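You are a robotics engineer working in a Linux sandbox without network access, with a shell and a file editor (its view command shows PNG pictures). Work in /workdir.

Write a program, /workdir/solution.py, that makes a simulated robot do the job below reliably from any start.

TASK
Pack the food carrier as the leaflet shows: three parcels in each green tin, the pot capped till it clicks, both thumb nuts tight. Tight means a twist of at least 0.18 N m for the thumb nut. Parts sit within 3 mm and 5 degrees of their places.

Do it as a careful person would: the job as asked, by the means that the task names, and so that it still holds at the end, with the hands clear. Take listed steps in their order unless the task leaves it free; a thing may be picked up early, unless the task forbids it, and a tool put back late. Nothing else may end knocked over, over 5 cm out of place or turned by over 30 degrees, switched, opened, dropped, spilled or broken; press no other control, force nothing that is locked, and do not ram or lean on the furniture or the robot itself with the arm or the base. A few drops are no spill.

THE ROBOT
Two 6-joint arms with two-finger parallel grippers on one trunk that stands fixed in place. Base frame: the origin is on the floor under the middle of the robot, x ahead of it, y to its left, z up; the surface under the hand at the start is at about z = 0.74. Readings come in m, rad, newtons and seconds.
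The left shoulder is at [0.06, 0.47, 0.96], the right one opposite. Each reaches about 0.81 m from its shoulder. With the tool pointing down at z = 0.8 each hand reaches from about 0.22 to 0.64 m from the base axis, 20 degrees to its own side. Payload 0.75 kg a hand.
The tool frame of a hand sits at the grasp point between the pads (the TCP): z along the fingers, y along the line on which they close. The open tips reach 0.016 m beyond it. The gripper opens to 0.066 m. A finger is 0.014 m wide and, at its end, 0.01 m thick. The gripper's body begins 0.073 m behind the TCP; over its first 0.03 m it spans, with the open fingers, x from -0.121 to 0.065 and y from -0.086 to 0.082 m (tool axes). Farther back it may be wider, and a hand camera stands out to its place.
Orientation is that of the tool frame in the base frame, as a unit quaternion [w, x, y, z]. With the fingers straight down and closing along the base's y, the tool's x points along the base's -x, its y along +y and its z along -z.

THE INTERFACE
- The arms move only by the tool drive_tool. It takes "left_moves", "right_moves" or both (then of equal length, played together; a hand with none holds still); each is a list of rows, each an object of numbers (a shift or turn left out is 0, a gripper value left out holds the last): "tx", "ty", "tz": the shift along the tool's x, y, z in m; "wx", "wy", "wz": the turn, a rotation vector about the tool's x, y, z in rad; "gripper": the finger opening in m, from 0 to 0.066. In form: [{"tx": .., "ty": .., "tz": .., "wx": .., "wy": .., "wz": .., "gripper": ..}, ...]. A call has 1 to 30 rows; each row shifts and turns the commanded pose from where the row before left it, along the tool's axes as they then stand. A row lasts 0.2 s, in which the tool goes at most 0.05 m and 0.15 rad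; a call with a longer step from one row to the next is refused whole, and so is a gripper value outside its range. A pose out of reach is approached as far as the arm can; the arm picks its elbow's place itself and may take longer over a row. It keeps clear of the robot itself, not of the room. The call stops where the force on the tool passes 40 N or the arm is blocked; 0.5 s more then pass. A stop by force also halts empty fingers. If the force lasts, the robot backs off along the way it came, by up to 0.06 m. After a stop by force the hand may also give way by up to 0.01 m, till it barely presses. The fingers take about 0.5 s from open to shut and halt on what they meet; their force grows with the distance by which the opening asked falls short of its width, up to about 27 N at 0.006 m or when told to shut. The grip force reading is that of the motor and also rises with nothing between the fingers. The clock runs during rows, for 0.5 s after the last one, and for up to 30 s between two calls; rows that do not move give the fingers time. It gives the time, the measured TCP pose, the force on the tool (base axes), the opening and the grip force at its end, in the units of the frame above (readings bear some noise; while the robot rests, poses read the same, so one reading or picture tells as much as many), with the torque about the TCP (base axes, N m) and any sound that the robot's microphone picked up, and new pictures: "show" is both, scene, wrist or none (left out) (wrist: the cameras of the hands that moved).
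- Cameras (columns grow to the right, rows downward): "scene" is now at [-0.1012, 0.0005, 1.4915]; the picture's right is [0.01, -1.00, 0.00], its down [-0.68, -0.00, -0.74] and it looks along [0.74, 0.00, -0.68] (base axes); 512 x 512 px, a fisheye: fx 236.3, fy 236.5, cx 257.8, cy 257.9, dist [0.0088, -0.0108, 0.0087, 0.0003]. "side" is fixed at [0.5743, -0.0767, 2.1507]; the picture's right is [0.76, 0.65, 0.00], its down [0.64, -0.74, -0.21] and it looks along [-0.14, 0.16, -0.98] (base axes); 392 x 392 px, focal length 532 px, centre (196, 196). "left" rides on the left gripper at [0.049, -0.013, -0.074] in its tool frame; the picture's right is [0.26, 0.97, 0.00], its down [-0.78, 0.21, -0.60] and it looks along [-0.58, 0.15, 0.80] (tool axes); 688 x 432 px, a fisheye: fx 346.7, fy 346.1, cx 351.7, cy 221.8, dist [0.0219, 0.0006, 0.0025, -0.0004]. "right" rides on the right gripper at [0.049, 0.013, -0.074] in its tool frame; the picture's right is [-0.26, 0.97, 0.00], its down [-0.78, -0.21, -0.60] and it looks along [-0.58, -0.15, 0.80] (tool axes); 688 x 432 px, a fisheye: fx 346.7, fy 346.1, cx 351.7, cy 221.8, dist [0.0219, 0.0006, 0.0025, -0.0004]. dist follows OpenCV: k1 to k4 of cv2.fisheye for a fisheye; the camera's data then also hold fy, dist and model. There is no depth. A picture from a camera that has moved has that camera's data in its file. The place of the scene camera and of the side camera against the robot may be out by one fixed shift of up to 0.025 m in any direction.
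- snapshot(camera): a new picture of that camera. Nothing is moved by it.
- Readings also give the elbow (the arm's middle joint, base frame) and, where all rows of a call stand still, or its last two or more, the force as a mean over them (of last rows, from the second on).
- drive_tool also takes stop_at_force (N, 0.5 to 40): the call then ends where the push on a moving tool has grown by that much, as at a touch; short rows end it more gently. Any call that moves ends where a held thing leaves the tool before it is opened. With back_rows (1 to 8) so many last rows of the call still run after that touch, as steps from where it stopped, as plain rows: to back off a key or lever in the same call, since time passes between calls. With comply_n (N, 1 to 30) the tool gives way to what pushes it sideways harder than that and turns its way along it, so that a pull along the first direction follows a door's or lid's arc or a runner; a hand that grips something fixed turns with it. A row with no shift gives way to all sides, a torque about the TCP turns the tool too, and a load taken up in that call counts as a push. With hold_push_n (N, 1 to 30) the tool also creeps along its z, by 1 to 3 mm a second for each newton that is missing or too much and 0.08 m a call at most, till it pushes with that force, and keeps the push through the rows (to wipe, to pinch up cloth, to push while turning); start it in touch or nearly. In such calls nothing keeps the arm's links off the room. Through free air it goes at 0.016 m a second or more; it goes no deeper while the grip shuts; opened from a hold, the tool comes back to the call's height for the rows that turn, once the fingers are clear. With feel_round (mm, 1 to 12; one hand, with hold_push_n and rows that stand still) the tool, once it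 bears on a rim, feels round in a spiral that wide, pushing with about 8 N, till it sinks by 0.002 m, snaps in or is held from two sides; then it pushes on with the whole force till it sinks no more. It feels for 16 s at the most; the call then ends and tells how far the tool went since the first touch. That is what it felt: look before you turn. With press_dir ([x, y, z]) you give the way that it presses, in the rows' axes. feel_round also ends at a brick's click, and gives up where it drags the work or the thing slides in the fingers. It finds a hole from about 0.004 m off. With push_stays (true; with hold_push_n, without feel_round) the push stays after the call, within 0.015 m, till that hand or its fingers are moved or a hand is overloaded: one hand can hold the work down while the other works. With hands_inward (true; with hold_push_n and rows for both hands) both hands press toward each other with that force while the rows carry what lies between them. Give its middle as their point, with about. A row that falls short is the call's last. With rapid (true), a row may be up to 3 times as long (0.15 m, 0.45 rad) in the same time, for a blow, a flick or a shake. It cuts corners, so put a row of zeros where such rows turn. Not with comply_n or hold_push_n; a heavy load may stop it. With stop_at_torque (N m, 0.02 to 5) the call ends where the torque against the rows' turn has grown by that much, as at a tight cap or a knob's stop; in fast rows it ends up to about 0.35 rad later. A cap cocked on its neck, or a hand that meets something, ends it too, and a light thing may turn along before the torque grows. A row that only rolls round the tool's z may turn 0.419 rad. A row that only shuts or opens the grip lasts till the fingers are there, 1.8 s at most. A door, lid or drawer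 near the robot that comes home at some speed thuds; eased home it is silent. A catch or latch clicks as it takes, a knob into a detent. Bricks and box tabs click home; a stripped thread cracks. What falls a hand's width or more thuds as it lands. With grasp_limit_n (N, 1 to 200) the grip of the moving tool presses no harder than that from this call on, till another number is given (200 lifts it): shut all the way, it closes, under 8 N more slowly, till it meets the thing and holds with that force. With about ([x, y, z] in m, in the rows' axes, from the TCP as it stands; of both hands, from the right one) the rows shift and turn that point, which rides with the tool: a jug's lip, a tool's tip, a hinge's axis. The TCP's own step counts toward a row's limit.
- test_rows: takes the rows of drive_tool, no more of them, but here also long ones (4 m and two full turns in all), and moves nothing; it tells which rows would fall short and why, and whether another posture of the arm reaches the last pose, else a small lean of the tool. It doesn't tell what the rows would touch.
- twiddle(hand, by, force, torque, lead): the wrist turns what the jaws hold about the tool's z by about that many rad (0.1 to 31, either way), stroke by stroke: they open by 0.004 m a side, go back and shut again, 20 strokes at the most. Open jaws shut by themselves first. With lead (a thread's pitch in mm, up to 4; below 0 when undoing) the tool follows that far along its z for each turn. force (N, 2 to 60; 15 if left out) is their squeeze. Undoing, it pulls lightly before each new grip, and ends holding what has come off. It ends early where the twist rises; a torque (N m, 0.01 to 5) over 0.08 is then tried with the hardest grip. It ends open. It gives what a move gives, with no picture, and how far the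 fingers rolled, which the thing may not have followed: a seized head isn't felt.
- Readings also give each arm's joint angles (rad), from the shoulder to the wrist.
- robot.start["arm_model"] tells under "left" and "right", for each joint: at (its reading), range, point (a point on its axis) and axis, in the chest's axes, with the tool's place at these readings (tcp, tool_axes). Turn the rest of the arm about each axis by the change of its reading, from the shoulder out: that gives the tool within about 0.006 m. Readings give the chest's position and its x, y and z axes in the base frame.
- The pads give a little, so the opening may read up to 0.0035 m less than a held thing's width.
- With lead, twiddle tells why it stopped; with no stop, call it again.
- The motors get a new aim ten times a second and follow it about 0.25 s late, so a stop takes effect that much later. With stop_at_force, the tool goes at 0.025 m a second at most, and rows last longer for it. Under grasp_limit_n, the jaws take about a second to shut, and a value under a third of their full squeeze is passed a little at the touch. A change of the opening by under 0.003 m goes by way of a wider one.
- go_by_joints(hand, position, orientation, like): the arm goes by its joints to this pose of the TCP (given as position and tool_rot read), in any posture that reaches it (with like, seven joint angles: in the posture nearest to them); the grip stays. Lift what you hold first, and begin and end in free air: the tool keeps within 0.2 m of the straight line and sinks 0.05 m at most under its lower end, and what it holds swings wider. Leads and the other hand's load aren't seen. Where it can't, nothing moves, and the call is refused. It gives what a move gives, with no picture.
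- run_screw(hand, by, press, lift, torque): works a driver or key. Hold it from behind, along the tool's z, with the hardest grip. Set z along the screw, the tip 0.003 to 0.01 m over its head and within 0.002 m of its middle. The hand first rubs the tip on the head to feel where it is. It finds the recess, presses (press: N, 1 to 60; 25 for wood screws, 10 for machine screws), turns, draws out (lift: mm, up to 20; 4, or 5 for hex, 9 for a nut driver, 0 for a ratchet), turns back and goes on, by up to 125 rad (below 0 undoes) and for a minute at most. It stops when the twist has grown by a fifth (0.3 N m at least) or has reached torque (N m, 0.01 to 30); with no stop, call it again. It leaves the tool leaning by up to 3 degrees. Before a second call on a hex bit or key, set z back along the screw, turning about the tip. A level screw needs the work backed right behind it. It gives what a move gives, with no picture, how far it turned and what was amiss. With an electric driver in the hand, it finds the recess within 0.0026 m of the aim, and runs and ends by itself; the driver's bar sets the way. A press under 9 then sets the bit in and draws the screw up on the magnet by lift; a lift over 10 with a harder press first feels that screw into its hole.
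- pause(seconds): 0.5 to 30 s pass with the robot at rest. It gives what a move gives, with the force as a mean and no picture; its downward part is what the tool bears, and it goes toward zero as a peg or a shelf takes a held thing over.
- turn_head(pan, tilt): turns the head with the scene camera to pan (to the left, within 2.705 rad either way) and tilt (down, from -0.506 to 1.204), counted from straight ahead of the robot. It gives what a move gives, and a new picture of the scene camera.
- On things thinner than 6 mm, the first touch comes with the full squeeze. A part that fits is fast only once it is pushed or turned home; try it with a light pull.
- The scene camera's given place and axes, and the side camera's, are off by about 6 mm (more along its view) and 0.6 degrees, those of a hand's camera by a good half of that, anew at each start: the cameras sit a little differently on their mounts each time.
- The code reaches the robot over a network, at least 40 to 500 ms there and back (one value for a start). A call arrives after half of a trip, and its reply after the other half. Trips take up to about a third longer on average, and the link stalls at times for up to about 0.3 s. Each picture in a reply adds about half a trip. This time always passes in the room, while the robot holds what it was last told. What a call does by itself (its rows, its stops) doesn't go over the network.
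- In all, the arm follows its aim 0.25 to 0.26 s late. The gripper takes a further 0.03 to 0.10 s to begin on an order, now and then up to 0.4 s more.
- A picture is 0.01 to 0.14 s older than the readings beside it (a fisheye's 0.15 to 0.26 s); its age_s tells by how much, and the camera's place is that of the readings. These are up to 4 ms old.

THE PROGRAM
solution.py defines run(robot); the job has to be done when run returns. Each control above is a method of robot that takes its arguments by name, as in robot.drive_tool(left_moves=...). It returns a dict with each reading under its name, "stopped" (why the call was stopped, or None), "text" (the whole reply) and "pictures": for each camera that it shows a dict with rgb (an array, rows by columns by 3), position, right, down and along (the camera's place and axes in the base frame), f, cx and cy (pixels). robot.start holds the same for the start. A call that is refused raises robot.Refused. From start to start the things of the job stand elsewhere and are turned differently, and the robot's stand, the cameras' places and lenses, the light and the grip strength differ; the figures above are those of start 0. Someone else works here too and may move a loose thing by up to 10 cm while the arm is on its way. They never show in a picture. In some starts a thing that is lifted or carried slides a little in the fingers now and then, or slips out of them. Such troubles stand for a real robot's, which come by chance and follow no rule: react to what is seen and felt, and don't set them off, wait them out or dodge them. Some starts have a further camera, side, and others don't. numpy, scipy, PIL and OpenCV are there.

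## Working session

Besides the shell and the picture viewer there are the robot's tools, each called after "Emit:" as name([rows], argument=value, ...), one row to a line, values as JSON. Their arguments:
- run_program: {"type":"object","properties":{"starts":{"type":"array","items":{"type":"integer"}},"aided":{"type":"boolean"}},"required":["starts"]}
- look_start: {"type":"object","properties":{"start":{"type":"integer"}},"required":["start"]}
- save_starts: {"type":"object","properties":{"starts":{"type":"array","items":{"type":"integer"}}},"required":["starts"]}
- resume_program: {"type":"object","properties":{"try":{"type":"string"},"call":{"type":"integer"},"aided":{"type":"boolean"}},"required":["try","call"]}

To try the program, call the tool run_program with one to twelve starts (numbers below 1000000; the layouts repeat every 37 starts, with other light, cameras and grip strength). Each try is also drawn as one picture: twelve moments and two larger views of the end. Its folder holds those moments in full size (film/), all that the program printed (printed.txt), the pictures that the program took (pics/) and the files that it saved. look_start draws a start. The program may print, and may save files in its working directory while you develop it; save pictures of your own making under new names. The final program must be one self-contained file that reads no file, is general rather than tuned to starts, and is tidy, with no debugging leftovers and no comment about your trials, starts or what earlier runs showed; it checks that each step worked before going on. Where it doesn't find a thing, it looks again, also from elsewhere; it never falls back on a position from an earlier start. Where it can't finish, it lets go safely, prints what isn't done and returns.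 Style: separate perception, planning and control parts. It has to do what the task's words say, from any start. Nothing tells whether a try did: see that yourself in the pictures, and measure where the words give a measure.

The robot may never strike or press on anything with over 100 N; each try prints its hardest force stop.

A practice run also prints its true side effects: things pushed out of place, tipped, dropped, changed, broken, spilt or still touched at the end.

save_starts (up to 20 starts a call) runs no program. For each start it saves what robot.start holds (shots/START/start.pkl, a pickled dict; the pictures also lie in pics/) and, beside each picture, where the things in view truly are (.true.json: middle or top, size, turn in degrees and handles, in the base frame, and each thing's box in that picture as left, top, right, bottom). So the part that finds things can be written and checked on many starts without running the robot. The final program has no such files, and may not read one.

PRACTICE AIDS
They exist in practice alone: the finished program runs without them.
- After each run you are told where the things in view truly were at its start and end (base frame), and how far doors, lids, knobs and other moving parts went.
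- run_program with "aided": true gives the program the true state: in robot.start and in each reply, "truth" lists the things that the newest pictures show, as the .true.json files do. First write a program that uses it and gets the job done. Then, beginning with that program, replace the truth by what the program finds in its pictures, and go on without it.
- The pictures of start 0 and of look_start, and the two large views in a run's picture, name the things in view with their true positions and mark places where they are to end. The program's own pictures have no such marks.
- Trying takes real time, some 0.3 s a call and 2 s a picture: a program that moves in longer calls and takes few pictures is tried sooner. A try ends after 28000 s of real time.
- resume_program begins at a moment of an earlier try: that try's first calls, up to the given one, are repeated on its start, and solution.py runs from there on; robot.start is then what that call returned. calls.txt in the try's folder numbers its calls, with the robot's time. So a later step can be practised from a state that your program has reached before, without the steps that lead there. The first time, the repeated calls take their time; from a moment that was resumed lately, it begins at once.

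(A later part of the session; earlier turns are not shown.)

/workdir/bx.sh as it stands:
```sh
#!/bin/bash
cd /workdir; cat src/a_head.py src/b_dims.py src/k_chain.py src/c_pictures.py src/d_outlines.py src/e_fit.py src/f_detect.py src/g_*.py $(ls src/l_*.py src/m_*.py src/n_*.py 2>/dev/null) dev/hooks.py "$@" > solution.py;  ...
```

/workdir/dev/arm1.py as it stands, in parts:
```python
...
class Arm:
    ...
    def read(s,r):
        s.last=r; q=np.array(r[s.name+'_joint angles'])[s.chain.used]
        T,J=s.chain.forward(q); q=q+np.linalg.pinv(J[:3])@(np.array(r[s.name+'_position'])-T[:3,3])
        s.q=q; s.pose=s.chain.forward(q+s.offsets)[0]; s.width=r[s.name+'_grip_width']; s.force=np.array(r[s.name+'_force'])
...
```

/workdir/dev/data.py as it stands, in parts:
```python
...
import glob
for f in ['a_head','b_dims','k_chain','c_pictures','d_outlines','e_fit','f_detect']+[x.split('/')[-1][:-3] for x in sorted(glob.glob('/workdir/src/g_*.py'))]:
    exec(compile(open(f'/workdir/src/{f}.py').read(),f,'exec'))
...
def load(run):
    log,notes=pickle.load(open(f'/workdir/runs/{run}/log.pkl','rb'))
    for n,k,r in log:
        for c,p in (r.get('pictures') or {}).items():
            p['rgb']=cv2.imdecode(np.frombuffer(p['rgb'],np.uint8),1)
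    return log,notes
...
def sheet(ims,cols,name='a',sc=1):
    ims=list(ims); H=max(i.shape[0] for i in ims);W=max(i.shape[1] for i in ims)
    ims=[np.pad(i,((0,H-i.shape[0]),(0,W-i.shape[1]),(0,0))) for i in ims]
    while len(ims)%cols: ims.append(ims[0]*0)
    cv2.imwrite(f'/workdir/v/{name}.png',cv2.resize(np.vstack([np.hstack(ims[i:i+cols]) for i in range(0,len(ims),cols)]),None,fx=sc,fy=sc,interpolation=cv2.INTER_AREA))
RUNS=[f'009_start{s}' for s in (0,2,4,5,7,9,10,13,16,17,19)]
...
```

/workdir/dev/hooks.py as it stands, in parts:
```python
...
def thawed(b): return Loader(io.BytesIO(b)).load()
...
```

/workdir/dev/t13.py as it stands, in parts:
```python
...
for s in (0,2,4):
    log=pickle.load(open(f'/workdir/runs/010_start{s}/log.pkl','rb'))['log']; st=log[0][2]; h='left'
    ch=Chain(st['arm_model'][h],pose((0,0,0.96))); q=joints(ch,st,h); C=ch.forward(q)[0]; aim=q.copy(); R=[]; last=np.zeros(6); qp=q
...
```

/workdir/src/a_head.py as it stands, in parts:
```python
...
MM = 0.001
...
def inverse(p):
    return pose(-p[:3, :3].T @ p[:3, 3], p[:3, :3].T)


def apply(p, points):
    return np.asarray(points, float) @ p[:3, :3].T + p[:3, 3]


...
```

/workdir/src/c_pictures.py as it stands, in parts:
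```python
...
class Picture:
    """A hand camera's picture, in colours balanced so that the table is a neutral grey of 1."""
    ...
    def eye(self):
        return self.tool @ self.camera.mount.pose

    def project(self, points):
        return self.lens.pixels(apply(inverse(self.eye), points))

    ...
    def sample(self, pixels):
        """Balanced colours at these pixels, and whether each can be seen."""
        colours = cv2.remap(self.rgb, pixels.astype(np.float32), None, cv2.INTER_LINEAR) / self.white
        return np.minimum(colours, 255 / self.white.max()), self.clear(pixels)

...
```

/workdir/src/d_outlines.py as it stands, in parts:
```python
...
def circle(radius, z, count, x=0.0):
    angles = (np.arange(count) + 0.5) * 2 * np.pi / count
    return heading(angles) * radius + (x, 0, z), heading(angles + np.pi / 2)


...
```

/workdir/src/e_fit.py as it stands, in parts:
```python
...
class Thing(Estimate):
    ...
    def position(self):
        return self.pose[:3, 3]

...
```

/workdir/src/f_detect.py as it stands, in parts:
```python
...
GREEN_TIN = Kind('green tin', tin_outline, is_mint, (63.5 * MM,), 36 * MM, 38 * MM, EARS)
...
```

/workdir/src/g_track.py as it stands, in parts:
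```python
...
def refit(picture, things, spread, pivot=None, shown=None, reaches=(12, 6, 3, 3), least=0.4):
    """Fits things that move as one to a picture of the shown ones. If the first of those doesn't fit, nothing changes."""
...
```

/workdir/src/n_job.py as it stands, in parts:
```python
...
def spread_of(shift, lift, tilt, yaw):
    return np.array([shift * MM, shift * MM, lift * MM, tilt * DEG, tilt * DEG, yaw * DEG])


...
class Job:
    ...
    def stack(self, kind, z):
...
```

```bash
cd /workdir; wc -l solution.py src/*.py | tail -20; sed -n '/found/,$p' runs/011_start0/notes.txt | grep -v "test ok" | cut -c1-190 | head -90
```

```text
  1757 solution.py
   107 src/a_head.py
    50 src/b_dims.py
   129 src/c_pictures.py
   132 src/d_outlines.py
   182 src/e_fit.py
   134 src/f_detect.py
   111 src/g_chart.py
    74 src/g_ground.py
    19 src/g_track.py
    77 src/k_chain.py
   143 src/l_plan.py
   179 src/l_room.py
   118 src/m_arm.py
   245 src/n_job.py
  3457 total
 46 found [('lid', 9), ('parcel', 9), ('yellow tin', 8), ('parcel', 8), ('frame', 6), ('parcel', 6), ('green tin', 5), ('cap', 5), ('thumb nut', 5), ('parcel', 5), ('parcel', 5), ('thumb nut
 48   r p [ 298.5 -349.6 1027.9] e [-1.5  0.4 -2.1  0.8 -0.2  0. ] F [1.5 1.  4.5] w 66.00 
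 50   l p [292.1 289.4 951.6] e [-0.1  2.1 -1.5  0.6  0.  -0.2] F [ 0.9 -0.4  4.9] w 65.80 
 51 frame frame [293.5 284.4 739.6] yaw 95.2 tilt 0.0 err [-2.5  3.4 -0.4] yaw 0.2 truetilt 0 (np.float64(0.9285714285714286), np.float64(0.9285714285714286))
 51 == checkpoint surveyed t  cpu 27.19
 51 plan green tin left direct 0.57 tilt 0.00 grip [  3.5 -64.5  29. ] goal [293.5 284.4 745.6]
 53   l p [261.2 533.2 948.9] e [ 0.2 -1.3  0.9 -0.9  0.1  0.2] F [-0.1  0.7  5.8] w 65.80 
 54   fit green tin [-0.1  0.3  0.1 -0.   0.  -0. ] support 1.00 1.00
 54 seen green tin [267.7 546.6 740.2] yaw 88.7 tilt 0.0 err [-4.3  3.6  0.2] yaw 0.7 truetilt 0
 55   l p [332.  547.1 802.7] e [-0.3 -1.4 -1.5 -0.   0.1 -0.2] F [2.5 0.5 5.1] w 27.90 
 56   fit green tin [-0.2 -0.5  0.1 -0.  -0.1  0. ] support 0.51 0.82
 56 near green tin [267.5 546.1 740.2] yaw 88.7 tilt 0.1 err [-4.6  3.1  0.2] yaw 0.7 truetilt 0
 57   l p [332.5 548.9 770.3] e [ 0.5  0.8  0.9  0.1 -0.2 -0.1] F [1.9 0.6 4.5] w 27.90 
 58   l p [332.2 548.8 769.3] e [ 0.2  0.7 -0.   0.  -0.1 -0.4] F [-1.5 -0.6  6. ] w 3.30 
 59   l p [332.1 549.3 808.7] e [ 0.1  1.2 -0.6  0.4  0.   0.2] F [ -0.8   0.4 -11.5] w 3.30 
 60   fit green tin [-0.4  2.7 -0.3  0.4 -0.1 -4.4] support 0.21 0.73
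 60 held green tin [267.2 554.  779.3] yaw 84.8 tilt 0.8 err [-4.8  2.7  0.3] yaw 1.8 truetilt 0 True
 62   l p [355.9 294.  910.2] e [-2.3  2.  -4.5  0.9  0.1  0.2] F [ 0.7 -0.4  3.2] w 3.30 
 63   fit green tin [ 0.1  0.2  0.1 -0.2 -0.1  0.3] support 0.24 0.81
 63 held green tin [291.4 286.5 880.8] yaw 95.7 tilt 0.8 err [-2.6  3.3 -0.2] yaw 2.7 truetilt 1 True
 64   l p [359.  292.3 887.3] e [ 0.9  0.6  0.6 -0.  -0.1 -0.1] F [ 1.  -0.2  3.2] w 3.30 
 65   fit green tin [ 0.1  0.2  0.2 -0.1 -0.1  0.2] support 0.23 0.78
 65 held green tin [294.6 285.1 858.1] yaw 95.2 tilt 0.3 err [-3.5  3.1  0.1] yaw 2.2 truetilt 0 True
 65   fit frame [-0.1 -0.1  0.   0.  -0.   0. ] support 0.22 1.00
 65 frame frame [293.4 284.3 739.6] yaw 95.2 tilt 0.0 err [-2.6  3.3 -0.4] yaw 0.2 truetilt 0
 66   l p [357.7 291.2 887.1] e [-0.2 -0.1  0.7  0.1  0.1  0.1] F [ 1.3 -0.6  3.2] w 3.30 
 67   l p [360.3 292.1 869.9] e [2.4 0.7 1.5 0.2 0.1 0.4] F [ 1.3 -1.2  6.2] w 3.30 
 68   fit green tin [-0.5 -1.3 -0.6  6.6  1.4 -0.8] support 0.30 0.87
 68 held green tin [294.8 286.1 841.7] yaw 94.7 tilt 6.9 err [-3.7  2.9 -0.4] yaw 2.7 truetilt 8 True
 69   l p [363.6 293.5 777.2] e [ 5.5 -0.6  2.6 -0.2 -0.5 -0.2] F [ 4.2 -1.5  6. ] w 3.00 
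 70   fit green tin [-0.6  1.  -0.8  1.6  0.8 -0.5] support 0.27 0.69
 70 held green tin [298.3 285.8 747.7] yaw 94.5 tilt 1.4 err [-3.6  2.4 -0.3] yaw 3.5 truetilt 1 True
 71   l p [361.  295.1 774.6] e [ 2.9  1.   0.1 -0.  -0.3 -0. ] F [ 2.2 -1.   4.3] w 20.10 
 72   l p [360.3 295.1 820.3] e [-0.7  0.   0.7  0.1  0.4 -0. ] F [ 0.7 -0.6 -8.9] w 20.10 
 74   l p [291.8 286.6 952.8] e [-0.1 -0.8 -0.2 -0.1 -0.1 -0.3] F [ 0.7 -0.2  5.8] w 66.10 
 75   fit green tin [ 7.1  1.3  1.4 -0.6 -3.5 -3. ] support 0.71 0.96
 75 stacked green tin [300.5 285.5 747. ] yaw 92.1 tilt 3.5 err [-3.7  2.8 -0. ] yaw 1.1 truetilt 0
 75 frame frame [293.7 284.7 739.6] yaw 95.6 tilt 0.0 err [-2.3  3.7 -0.4] yaw 0.6 truetilt 0 (np.float64(1.0), np.float64(1.0))
 75 == checkpoint tin 1 t  cpu 30.03
 75 plan parcel left direct 1.16 tilt 0.00 grip [-8.5  0.  21. ] goal [334.5 286.8 749. ]
 77   l p [339.1  58.3 832.5] e [ 4.3 15.4  7.5  1.1  0.   7.8] F [-8.  10.9 -0.3] w 66.10 
 78   l p [338.3  46.5 821.6] e [ 3.5  3.6 -3.4  0.7 -0.   0.3] F [ 1.5 -1.9  4.3] w 66.10 
 79   fit parcel [ 0.2  0.1  0.2 -0.   0.  -0.2] support 0.83 0.83
 79 seen parcel [343.   46.2 744.2] yaw 21.0 tilt 0.0 err [-1.   3.2 -0.3] yaw -0.0 truetilt 0
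 80   l p [333.8  42.3 787.1] e [-1.2 -0.8 -0.1  0.4  0.1 -0.1] F [ 2.1 -1.4  4.1] w 43.80 
 81   fit parcel [ 0.2  0.5  0.3 -0.   0.   1.3] support 0.52 0.57
 81 Traceback (most recent call last):
  File "solution.py", line 1755, in run
    try: (globals().get('body') or real_run)(Dev.robot)
         ~~~~~~~~~~~~~~~~~~~~~~~~~~~~~~~~~~~^^^^^^^^^^^
  File "solution.py", line 1699, in run
    job.lay_parcel(lane)
    ~~~~~~~~~~~~~~^^^^^^
  File "solution.py", line 1670, in lay_parcel
    thing, goal = self.fetch(PARCEL, goals, Room(self.ground, [frame]), 34 * MM)
                  ~~~~~~~~~~^^^^^^^^^^^^^^^^^^^^^^^^^^^^^^^^^^^^^^^^^^^^^^^^^^^^
  File "solution.py", line 1615, in fetch
    self.pick_up(arm, thing, transfer.grip)
    ~~~~~~~~~~~~^^^^^^^^^^^^^^^^^^^^^^^^^^^
  File "solution.py", line 1571, in pick_up
    raise Trouble(f'the {thing.kind.name} is not where it was')
<run_path>.Trouble: the parcel is not where it was
```

```bash
cd /workdir; cat > pv.py <<'E'
#!/usr/bin/env python3
# pv.py cols scale [crop=x0,y0,x1,y1] [raw] run:i,i,i ...
import sys,pickle,cv2,numpy as np,os,glob
cols,sc=int(sys.argv[1]),float(sys.argv[2]); crop=None; raw=False; ims=[]
if os.path.exists('v/a.png'): os.remove('v/a.png')
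for a in sys.argv[3:]:
    if a.startswith('crop='): crop=[int(x) for x in a[5:].split(',')]; continue
    if a=='raw': raw=True; continue
    run,idx=a.split(':'); r,s=run.split('_'); D=pickle.load(open(glob.glob(f'runs/{int(r):03d}_start{s}')[0]+'/log.pkl','rb'))
    for i in idx.split(','):
        p=min(D['pics'],key=lambda p:abs(p['i']-int(i)))
        im=cv2.imdecode(np.frombuffer(p['jpg'],np.uint8),1); im=np.clip(im/p['white']*125,0,255).astype(np.uint8)[...,::-1]
        x0,y0,x1,y1=crop or (0,0,688,432); im=cv2.resize(np.ascontiguousarray(im[y0:y1,x0:x1]),None,fx=sc,fy=sc,interpolation=cv2.INTER_CUBIC if sc>1 else cv2.INTER_AREA)
        for uv,ok,vis in ([] if raw else p['marks']):
            for u,o,v in zip(uv,ok,vis):
                if np.abs(u).max()<3000: cv2.circle(im,tuple(int(z) for z in (u-(x0,y0)+.5)*sc*4-2),5,(0,255,0) if o else (0,0,255) if v else (255,120,0),-1,shift=2)
        cv2.putText(im,f"{run}:{p['i']}",(4,14),0,.5,(255,0,255)); ims.append(im)
H=max(i.shape[0] for i in ims);W=max(i.shape[1] for i in ims); ims=[np.pad(i,((0,H-i.shape[0]),(0,W-i.shape[1]),(0,0))) for i in ims]
while len(ims)%cols: ims.append(ims[0]*0)
cv2.imwrite('v/a.png',np.vstack([np.hstack(ims[i:i+cols]) for i in range(0,len(ims),cols)]))
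E
chmod +x pv.py; ./pv.py 2 1 11_0:56,60,65,68,75,81
```

```text
(no output)
```

View /workdir/v/a.png

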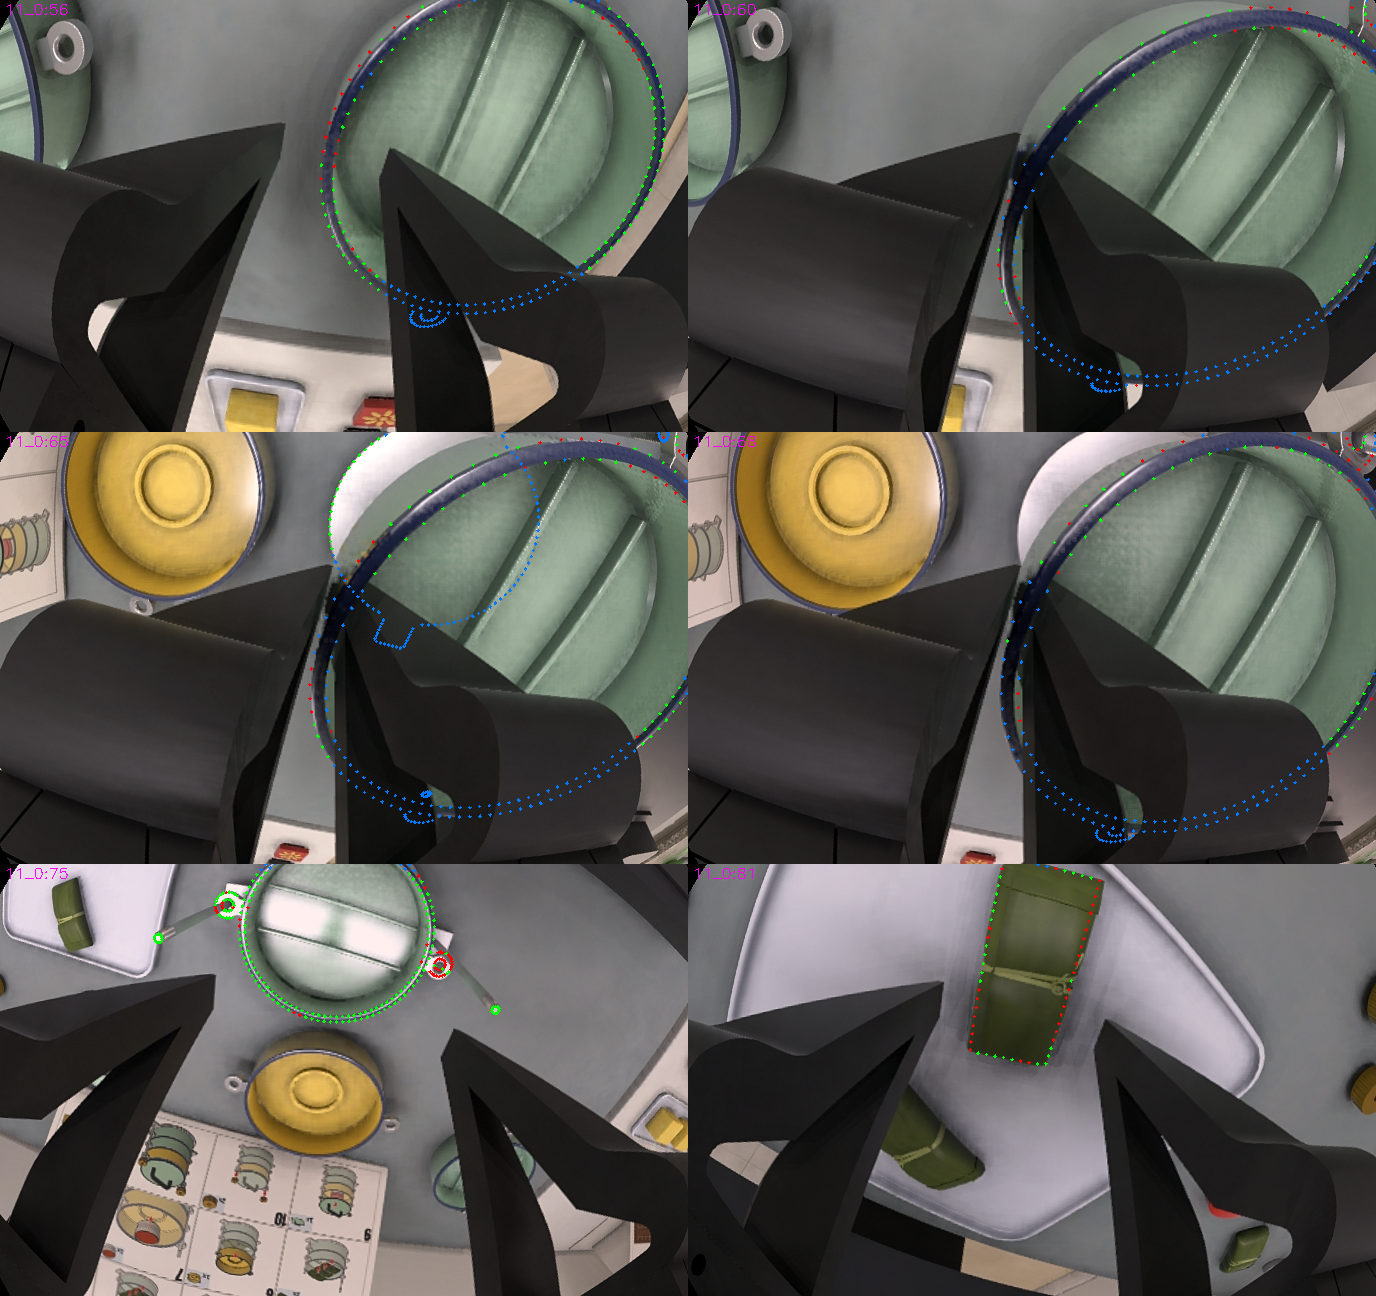

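```bash
cd /workdir; sed -n '/checkpoint surv/,$p' runs/011_start4/notes.txt | grep -v "test ok" | cut -c1-170 | awk 'NR<28 || /held|laid|plan|stop|forc|frame frame|near/' | head -75
```

```text
 51 == checkpoint surveyed t  cpu 24.16
 51 plan green tin left direct 0.29 tilt 0.00 grip [  3.5 -64.5  29. ] goal [389.7 205.1 745.5]
 53   l p [340.5 401.2 935.7] e [-2.3 -1.2 -1.8 -0.8  0.3  0.2] F [0.5 0.  4.8] w 65.70 
 54   fit green tin [-0.1  0.5 -0.1 -0.1  0.  -0. ] support 0.98 1.00
 54 seen green tin [351.3 433.7 740.2] yaw 86.3 tilt 0.1 err [-6.7  1.7  0.2] yaw 0.3 truetilt 0
 55   l p [417.4 432.8 805.8] e [ 1.5 -0.2  1.6 -0.1  0.2 -0.2] F [2.  0.5 5.2] w 28.10 
 56   fit green tin [ 0.5 -0.4 -0.2 -0.1 -0.1 -0.2] support 0.74 0.97
 56 near green tin [351.9 433.3 739.9] yaw 86.0 tilt 0.2 err [-6.2  1.3 -0.1] yaw 0.0 truetilt 0
 57   l p [416.5 432.7 769.1] e [ 0.1  0.3  0.  -0.1 -0.3 -0. ] F [1.4 0.8 5.7] w 28.10 
 58   l p [416.6 432.5 769. ] e [ 0.2  0.1 -0.1 -0.1 -0.4  0.5] F [3.4 0.3 7.4] w 3.50 
 59   l p [417.  432.8 807.7] e [ 0.6  0.4 -1.3  0.1  0.1  0.2] F [  0.1   0.2 -10.7] w 3.50 
 60   fit green tin [ 0.   3.  -0.5 -0.  -0.5 -2.3] support 0.40 0.92
 60 held green tin [352.5 439.7 778.2] yaw 83.4 tilt 0.1 err [-5.5  1.6  0.2] yaw 2.4 truetilt 0 True
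 62   l p [346.  239.9 935.5] e [20.8 27.  20.7  0.7 -0.4 23.5] F [-3.8  2.8 -2.5] w 3.50 
 63   l p [325.9 214.7 910.4] e [ 0.6  1.8 -4.3  1.1 -0.4 -0. ] F [0.7 0.  2.9] w 3.50 
 64   fit green tin [ 0.2  3.1  0.7  0.2  0.3 -2.7] support 0.42 0.90
 64 held green tin [390.1 207.6 881.7] yaw -100.2 tilt 1.2 err [-5.9  1.2  0.7] yaw -0.2 truetilt 1 True
 65   l p [325.1 209.5 886.9] e [-0.2 -0.2  0.8 -0.2 -0.1  0.3] F [1.  0.2 3.2] w 3.50 
 66   fit green tin [ 0.1  0.1 -0.  -0.1 -0.  -0.1] support 0.44 0.95
 66 held green tin [389.6 205.1 858.2] yaw -97.2 tilt 0.4 err [-6.4  1.2  0.2] yaw -0.2 truetilt 0 True
 66   fit frame [-0.2 -0.8  0.   0.  -0.  -0. ] support 0.33 1.00
 66 frame frame [389.5 204.3 739.5] yaw 82.6 tilt 0.0 err [-6.5  1.3 -0.5] yaw 0.6 truetilt 0
 67   l p [325.2 209.6 886.5] e [ 0.2  0.9  0.3  0.1 -0.1 -0.1] F [ 1.  -0.6  3.1] w 3.50 
 68   l p [324.2 208.5 885.9] e [-0.8 -0.2 -0.3 -0.2  0.3  0.1] F [ 1.2 -0.1  4.1] w 3.50 
 69   l p [325.  210.  885.1] e [-0.   1.3 -1.1  0.4  0.2  0.2] F [-0.8  2.1  2.3] w 3.50 
 70   l p [325.3 208.7 885. ] e [ 0.3  0.  -1.1 -0.1 -0.2 -0.4] F [ 3.8 -2.4  1.7] w 3.50 
 71   l p [326.  205.9 875.9] e [ 1.  -2.9  7.8 -0.3 -0.6  0.4] F [-3.4  2.3 13.9] w 4.20 
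 72 held green tin [392.2 202.1 851.2] yaw -96.5 tilt 3.9 err [-5.1  1.3  0.1] yaw -0.5 truetilt 4 True
 74 held green tin [389.3 202.4 748.9] yaw -95.9 tilt 2.2 err [-5.1  1.8 -0.1] yaw 0.1 truetilt 2 True
 79 frame frame [389.6 203.2 739.5] yaw 84.8 tilt 0.0 err [-5.4  2.3 -0.5] yaw -0.2 truetilt 0 (np.float64(1.0), np.float64(1.0))
 79 plan parcel left direct 2.30 tilt 15.00 grip [ 4.7  0.  21.4] goal [355.5 205.5 749.6]
 84 near parcel [393.3 -22.3 744.2] yaw 86.2 tilt 0.0 err [-5.7  0.7 -0.3] yaw 0.2 truetilt 0
 90 held parcel [396.2 -21.  788.6] yaw 86.1 tilt 3.2 err [-6.2  4.2  2.1] yaw 0.1 truetilt 0 True
 93 held parcel [356.  202.  798.2] yaw 84.4 tilt 1.0 err [-6.1  4.2  2.7] yaw -0.6 truetilt 2 False
 97 held parcel [356.7 203.4 756.7] yaw 84.6 tilt 0.4 err [-5.3  4.5  2.2] yaw -0.4 truetilt 3 False
102 laid parcel [355.3 201.8 749. ] yaw 84.7 tilt 0.1 err [-4.7  1.8 -2.5] yaw 0.7 truetilt 0 [ 0.  -3.4 -0.5  0.  -0.1 -0. ]
102 frame frame [389.5 203.2 739.4] yaw 84.9 tilt 0.0 err [-5.5  2.2 -0.6] yaw -0.1 truetilt 0 (np.float64(1.0), np.float64(1.0))
102 plan parcel left direct 6.66 tilt 19.12 grip [-0.3  2.5 24.4] goal [423.  199.  749.5]
107 near parcel [454.  -22.  744.1] yaw 92.6 tilt 0.0 err [-5.   1.  -0.4] yaw 0.6 truetilt 0
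112 held parcel [452.2 -21.2 781.9] yaw 92.6 tilt 0.3 err [-8.8  1.7 -0.6] yaw -0.4 truetilt 0 False
116 held parcel [422.3 194.8 798.3] yaw -95.2 tilt 0.6 err [-3.7  0.9 -0.2] yaw -0.2 truetilt 0 False
119 held parcel [424.1 200.  753.7] yaw -95.2 tilt 0.6 err [-4.   1.  -0.8] yaw -0.2 truetilt 1 False
124 laid parcel [424.1 200.8 748.1] yaw -95.0 tilt 0.2 err [-4.9  0.8 -3.4] yaw -0.0 truetilt 0 [ 1.6  1.3 -1.4 -0.  -0.2  0.2]
124 frame frame [389.9 202.8 739.5] yaw 84.8 tilt 0.0 err [-6.1  1.8 -0.5] yaw -0.2 truetilt 0 (np.float64(1.0), np.float64(1.0))
124 plan parcel left direct 7.08 tilt 15.00 grip [-10.3   0.   21.4] goal [388.7 202.6 749.5]
129 near parcel [339.6 -88.2 744.2] yaw 93.8 tilt 0.0 err [-6.4  1.8 -0.3] yaw -0.2 truetilt 0
133 held parcel [338.1 -87.2 788. ] yaw 93.8 tilt 0.6 err [-7.   2.8  2.5] yaw -0.2 truetilt 0 True
136 held parcel [387.9 201.5 797.2] yaw 84.8 tilt 1.1 err [-6.1  3.6  2.7] yaw -0.2 truetilt 1 False
139 held parcel [394.4 198.4 767.5] yaw 84.7 tilt 1.3 err [-5.7  3.5  2. ] yaw -0.3 truetilt 1 False
140   l p [391.8 185.3 784.2] e [ 2.9 -5.4 12.9 -0.9 -0.6  0.1] F [ 3.1 -2.3  3.6] w 33.10 stopped in row 1 (left hand): the force on the tool passed its limit at 46 N (t
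144 laid parcel [391.  197.8 746.5] yaw 84.9 tilt 0.2 err [-5.   1.8 -5. ] yaw -0.1 truetilt 0 [ 1.5 -5.4 -2.9  0.2  0.1  0.2]
144 frame frame [389.9 203.  739.2] yaw 84.8 tilt 0.0 err [-6.1  2.  -0.8] yaw -0.2 truetilt 0 (np.float64(1.0), np.float64(1.0))
```

```bash
cd /workdir; ./pv.py 4 3 crop=578,0,688,110 11_4:64,66,72,74 raw; cp v/a.png v/b.png; ./pv.py 4 3 crop=578,0,688,110 11_4:64,66,72,74; python3 -c "
import cv2,numpy as np
cv2.imwrite('v/c.png',np.vstack([cv2.imread('v/b.png'),cv2.imread('v/a.png')]))"; ./pv.py 3 0.64 11_4:66,90,93,97,139,144;  python3 -c "
import cv2,numpy as np
a,c=cv2.imread('v/a.png'),cv2.imread('v/c.png'); cv2.imwrite('v/a.png',np.vstack([c,a[:,:1320]]))"; grep -A3 "^139" runs/011_start4/notes.txt | cut -c1-400;  sed -n '/^136/,/^140/p' runs/011_start4/notes.txt | cut -c1-200
```

```text
139   fit parcel [ 0.2  0.7  0.1 -1.2 -0.1 -0.6] support 0.33 0.43
139 held parcel [394.4 198.4 767.5] yaw 84.7 tilt 1.3 err [-5.7  3.5  2. ] yaw -0.3 truetilt 1 False
140   l p [391.8 185.3 784.2] e [ 2.9 -5.4 12.9 -0.9 -0.6  0.1] F [ 3.1 -2.3  3.6] w 33.10 stopped in row 1 (left hand): the force on the tool passed its limit at 46 N (the readings are from after the stop); the commanded pose is now the measured one
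141   l p [390.6 186.9 830.1] e [-1.2  1.7  1.   0.3 -0.  -0.1] F [ 0.4 -0.5 -8.3] w 34.00 
142 test ok
136   fit parcel [-0.  -0.7  0.8  3.9 -1.1  0.1] support 0.31 0.44
136 held parcel [387.9 201.5 797.2] yaw 84.8 tilt 1.1 err [-6.1  3.6  2.7] yaw -0.2 truetilt 1 False
136   fit green tin [ 0.8  0.6 -0.2  0.   0.   0. ] support 0.33 0.79
137   l p [388.3 190.1 786.2] e [-0.6 -0.5 -1.  -0.1 -0.2 -0.3] F [ 2.5 -0.6  4. ] w 27.90 
138   l p [393.5 186.1 783.6] e [ 4.6 -4.6 12.3 -0.9 -1.  -0. ] F [-15.6  11.3  23.5] w 27.90 
139   fit parcel [ 0.2  0.7  0.1 -1.2 -0.1 -0.6] support 0.33 0.43
139 held parcel [394.4 198.4 767.5] yaw 84.7 tilt 1.3 err [-5.7  3.5  2. ] yaw -0.3 truetilt 1 False
140   l p [391.8 185.3 784.2] e [ 2.9 -5.4 12.9 -0.9 -0.6  0.1] F [ 3.1 -2.3  3.6] w 33.10 stopped in row 1 (left hand): the force on the tool passed its limit at 46 N (the readings are from after the
```

View /workdir/v/a.png

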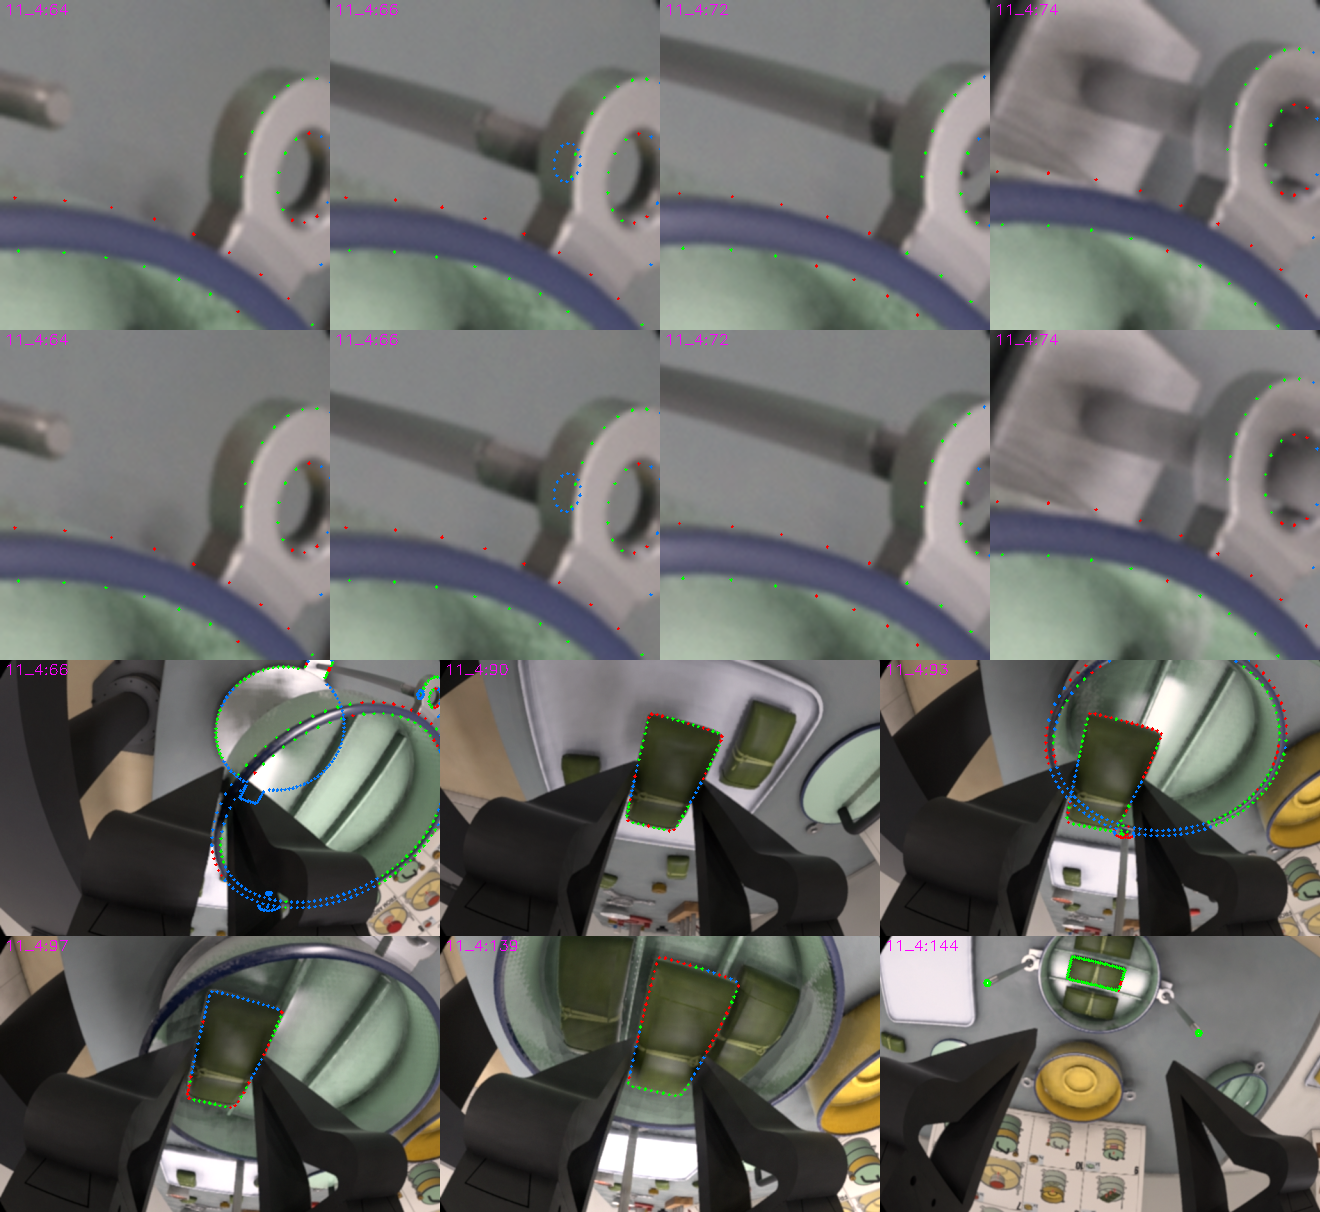

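```bash
cd /workdir; ls runs/011_start4 runs/011_start4/film; python3 -c "
import cv2; print(cv2.imread('runs/011_start4/film.png').shape)"
```

```text
runs/011_start4:
calls.txt
film
film.png
log.pkl
notes.txt
pics
printed.txt
solution.py

runs/011_start4/film:
00_0s.png
01_20s.png
02_32s.png
03_52s.png
04_72s.png
05_90s.png
06_111s.png
07_125s.png
08_153s.png
09_198s.png
10_220s.png
11_259s.png
(1000, 1280, 3)
```

View /workdir/runs/011_start4/film.png

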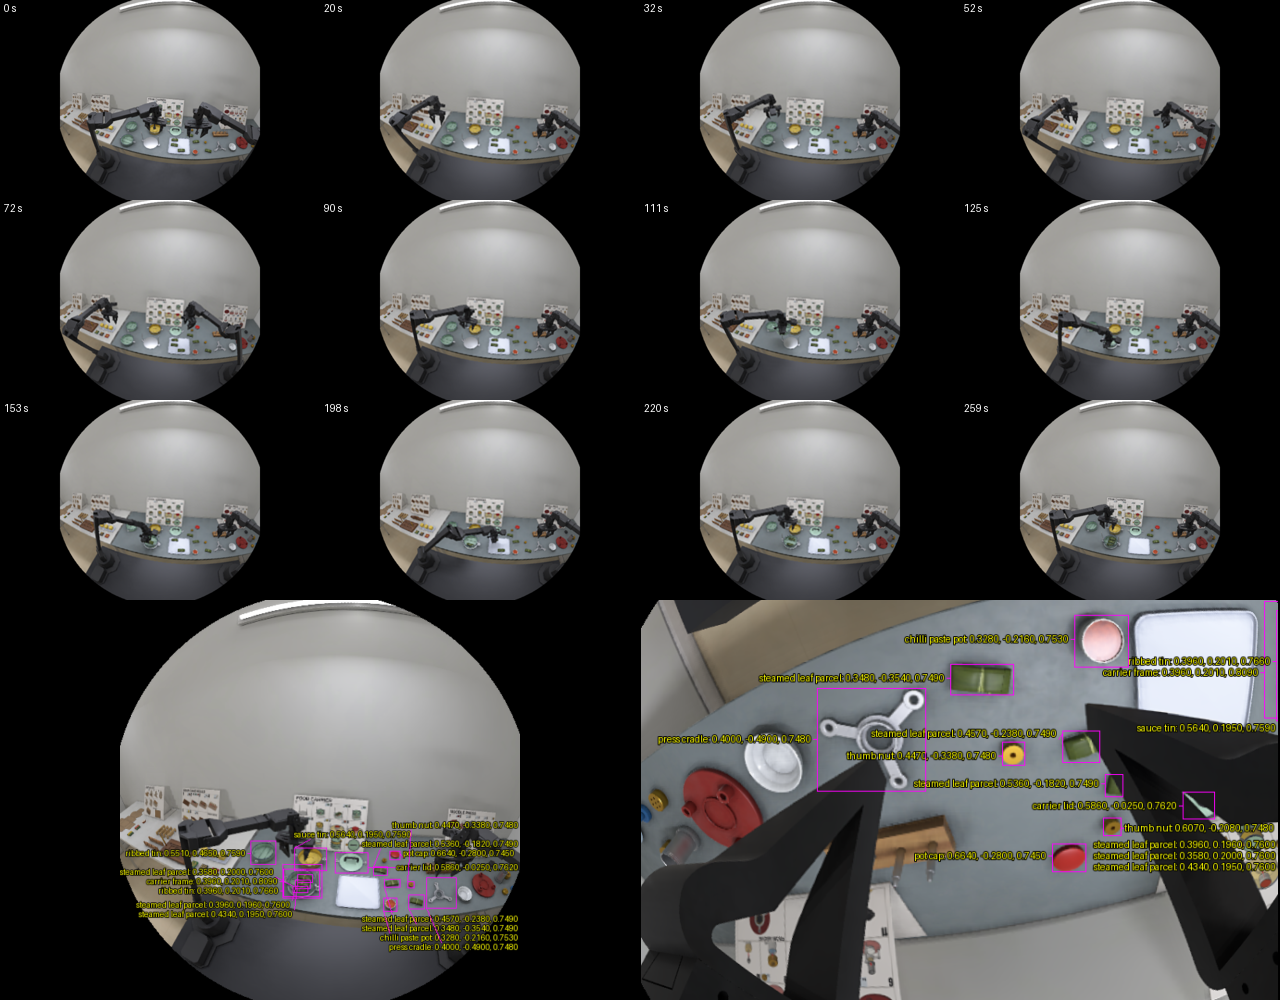

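```bash
cd /workdir; export OMP_NUM_THREADS=1 OPENBLAS_NUM_THREADS=1
cat > dev/env.py <<'E'
# loads the whole program offline
import glob,sys
__name__='prog'
for f in ['src/a_head.py','src/b_dims.py','src/k_chain.py','src/c_pictures.py','src/d_outlines.py','src/e_fit.py','src/f_detect.py']+sorted(glob.glob('/workdir/src/g_*.py'))+sorted(glob.glob('/workdir/src/[lmn]_*.py'))+['dev/hooks.py']:
    import types; sys.modules.setdefault('prog',types.ModuleType('prog'))
    exec(compile(open(f if f[0]=='/' else '/workdir/'+f).read(),f,'exec'))
def run_data(run):
    r,s=run.split('_'); D=pickle.load(open(f'/workdir/runs/{int(r):03d}_start{s}/log.pkl','rb')); return D
def job_at(D,call=None):
    k=max(D['saves']) if call is None else max([c for c in D['saves'] if c<=call] or [min(D['saves'])]); return thawed(D['saves'][k][1])
def pic(D,job,i):
    p=min(D['pics'],key=lambda p:abs(p['i']-i)); P=Picture(job.arms[p['h']].camera,cv2.imdecode(np.frombuffer(p['jpg'],np.uint8),1),p['joints'],p['opening']); P.i=p['i']; P.marks=[]; P.state=p.get('state'); return P
def truth_at(D,i): return D['log'][i-D['base']][2].get('truth')
def sheet(ims,cols,name='a',sc=1):
    ims=list(ims); H=max(i.shape[0] for i in ims);W=max(i.shape[1] for i in ims)
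    ims=[np.pad(i,((0,H-i.shape[0]),(0,W-i.shape[1]),(0,0))) for i in ims]
    while len(ims)%cols: ims.append(ims[0]*0)
    cv2.imwrite(f'/workdir/v/{name}.png',cv2.resize(np.vstack([np.hstack(ims[i:i+cols]) for i in range(0,len(ims),cols)]),None,fx=sc,fy=sc,interpolation=cv2.INTER_AREA))
def rect(P,placed,z,hx,hy,cell):
    x,y=np.mgrid[-hx:hx:cell,-hy:hy:cell]; c,_=P.sample(P.project(apply(placed,np.stack([x,y,0*x+z],-1)))); return np.clip(c*125,0,255).astype(np.uint8)[...,::-1].copy()
def shown(P,sc=1,crop=None):
    im=np.clip(P.rgb/P.white*125,0,255).astype(np.uint8)[...,::-1]; x0,y0,x1,y1=crop or (0,0,688,432); im=cv2.resize(np.ascontiguousarray(im[y0:y1,x0:x1]),None,fx=sc,fy=sc,interpolation=cv2.INTER_CUBIC if sc>1 else cv2.INTER_AREA)
    for uv,ok,vis in P.marks:
        for u,o,v in zip(uv,ok,vis):
            if np.abs(u).max()<3000: cv2.circle(im,tuple(int(z) for z in (u-(x0,y0)+.5)*sc*4-2),5,(0,255,0) if o else (0,0,255) if v else (255,120,0),-1,shift=2)
    cv2.putText(im,str(P.i),(4,14),0,.5,(255,0,255)); return im
E
cat > dev/t14.py <<'E'
exec(open('/workdir/dev/env.py').read())
D=run_data('11_4'); job=job_at(D,51); ims=[]
tin=[t for t in job.loose if t.kind is GREEN_TIN and t.position[0]<0.4][0]
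P=[pic(D,job,i) for i in (54,56)]; refit(P[0],[tin],spread_of(5,.3,.1,5))
for p in P:
    im=rect(p,tin.pose,4.5*MM,.07,.07,.25*MM); print('eye',apply(inverse(tin.pose),p.eye[:3,3])*1e3)
    for y in range(-60,61,10): cv2.line(im,(280+4*y,270),(280+4*y,290 if y else 300),(0,0,255),1)
    ims.append(im)
sheet(ims,2)
E
rm -f v/a.png; python3 dev/t14.py
```

```text
eye [-86.5  -5.2 269.8]
eye [-50.7 -79.2 139.4]
```

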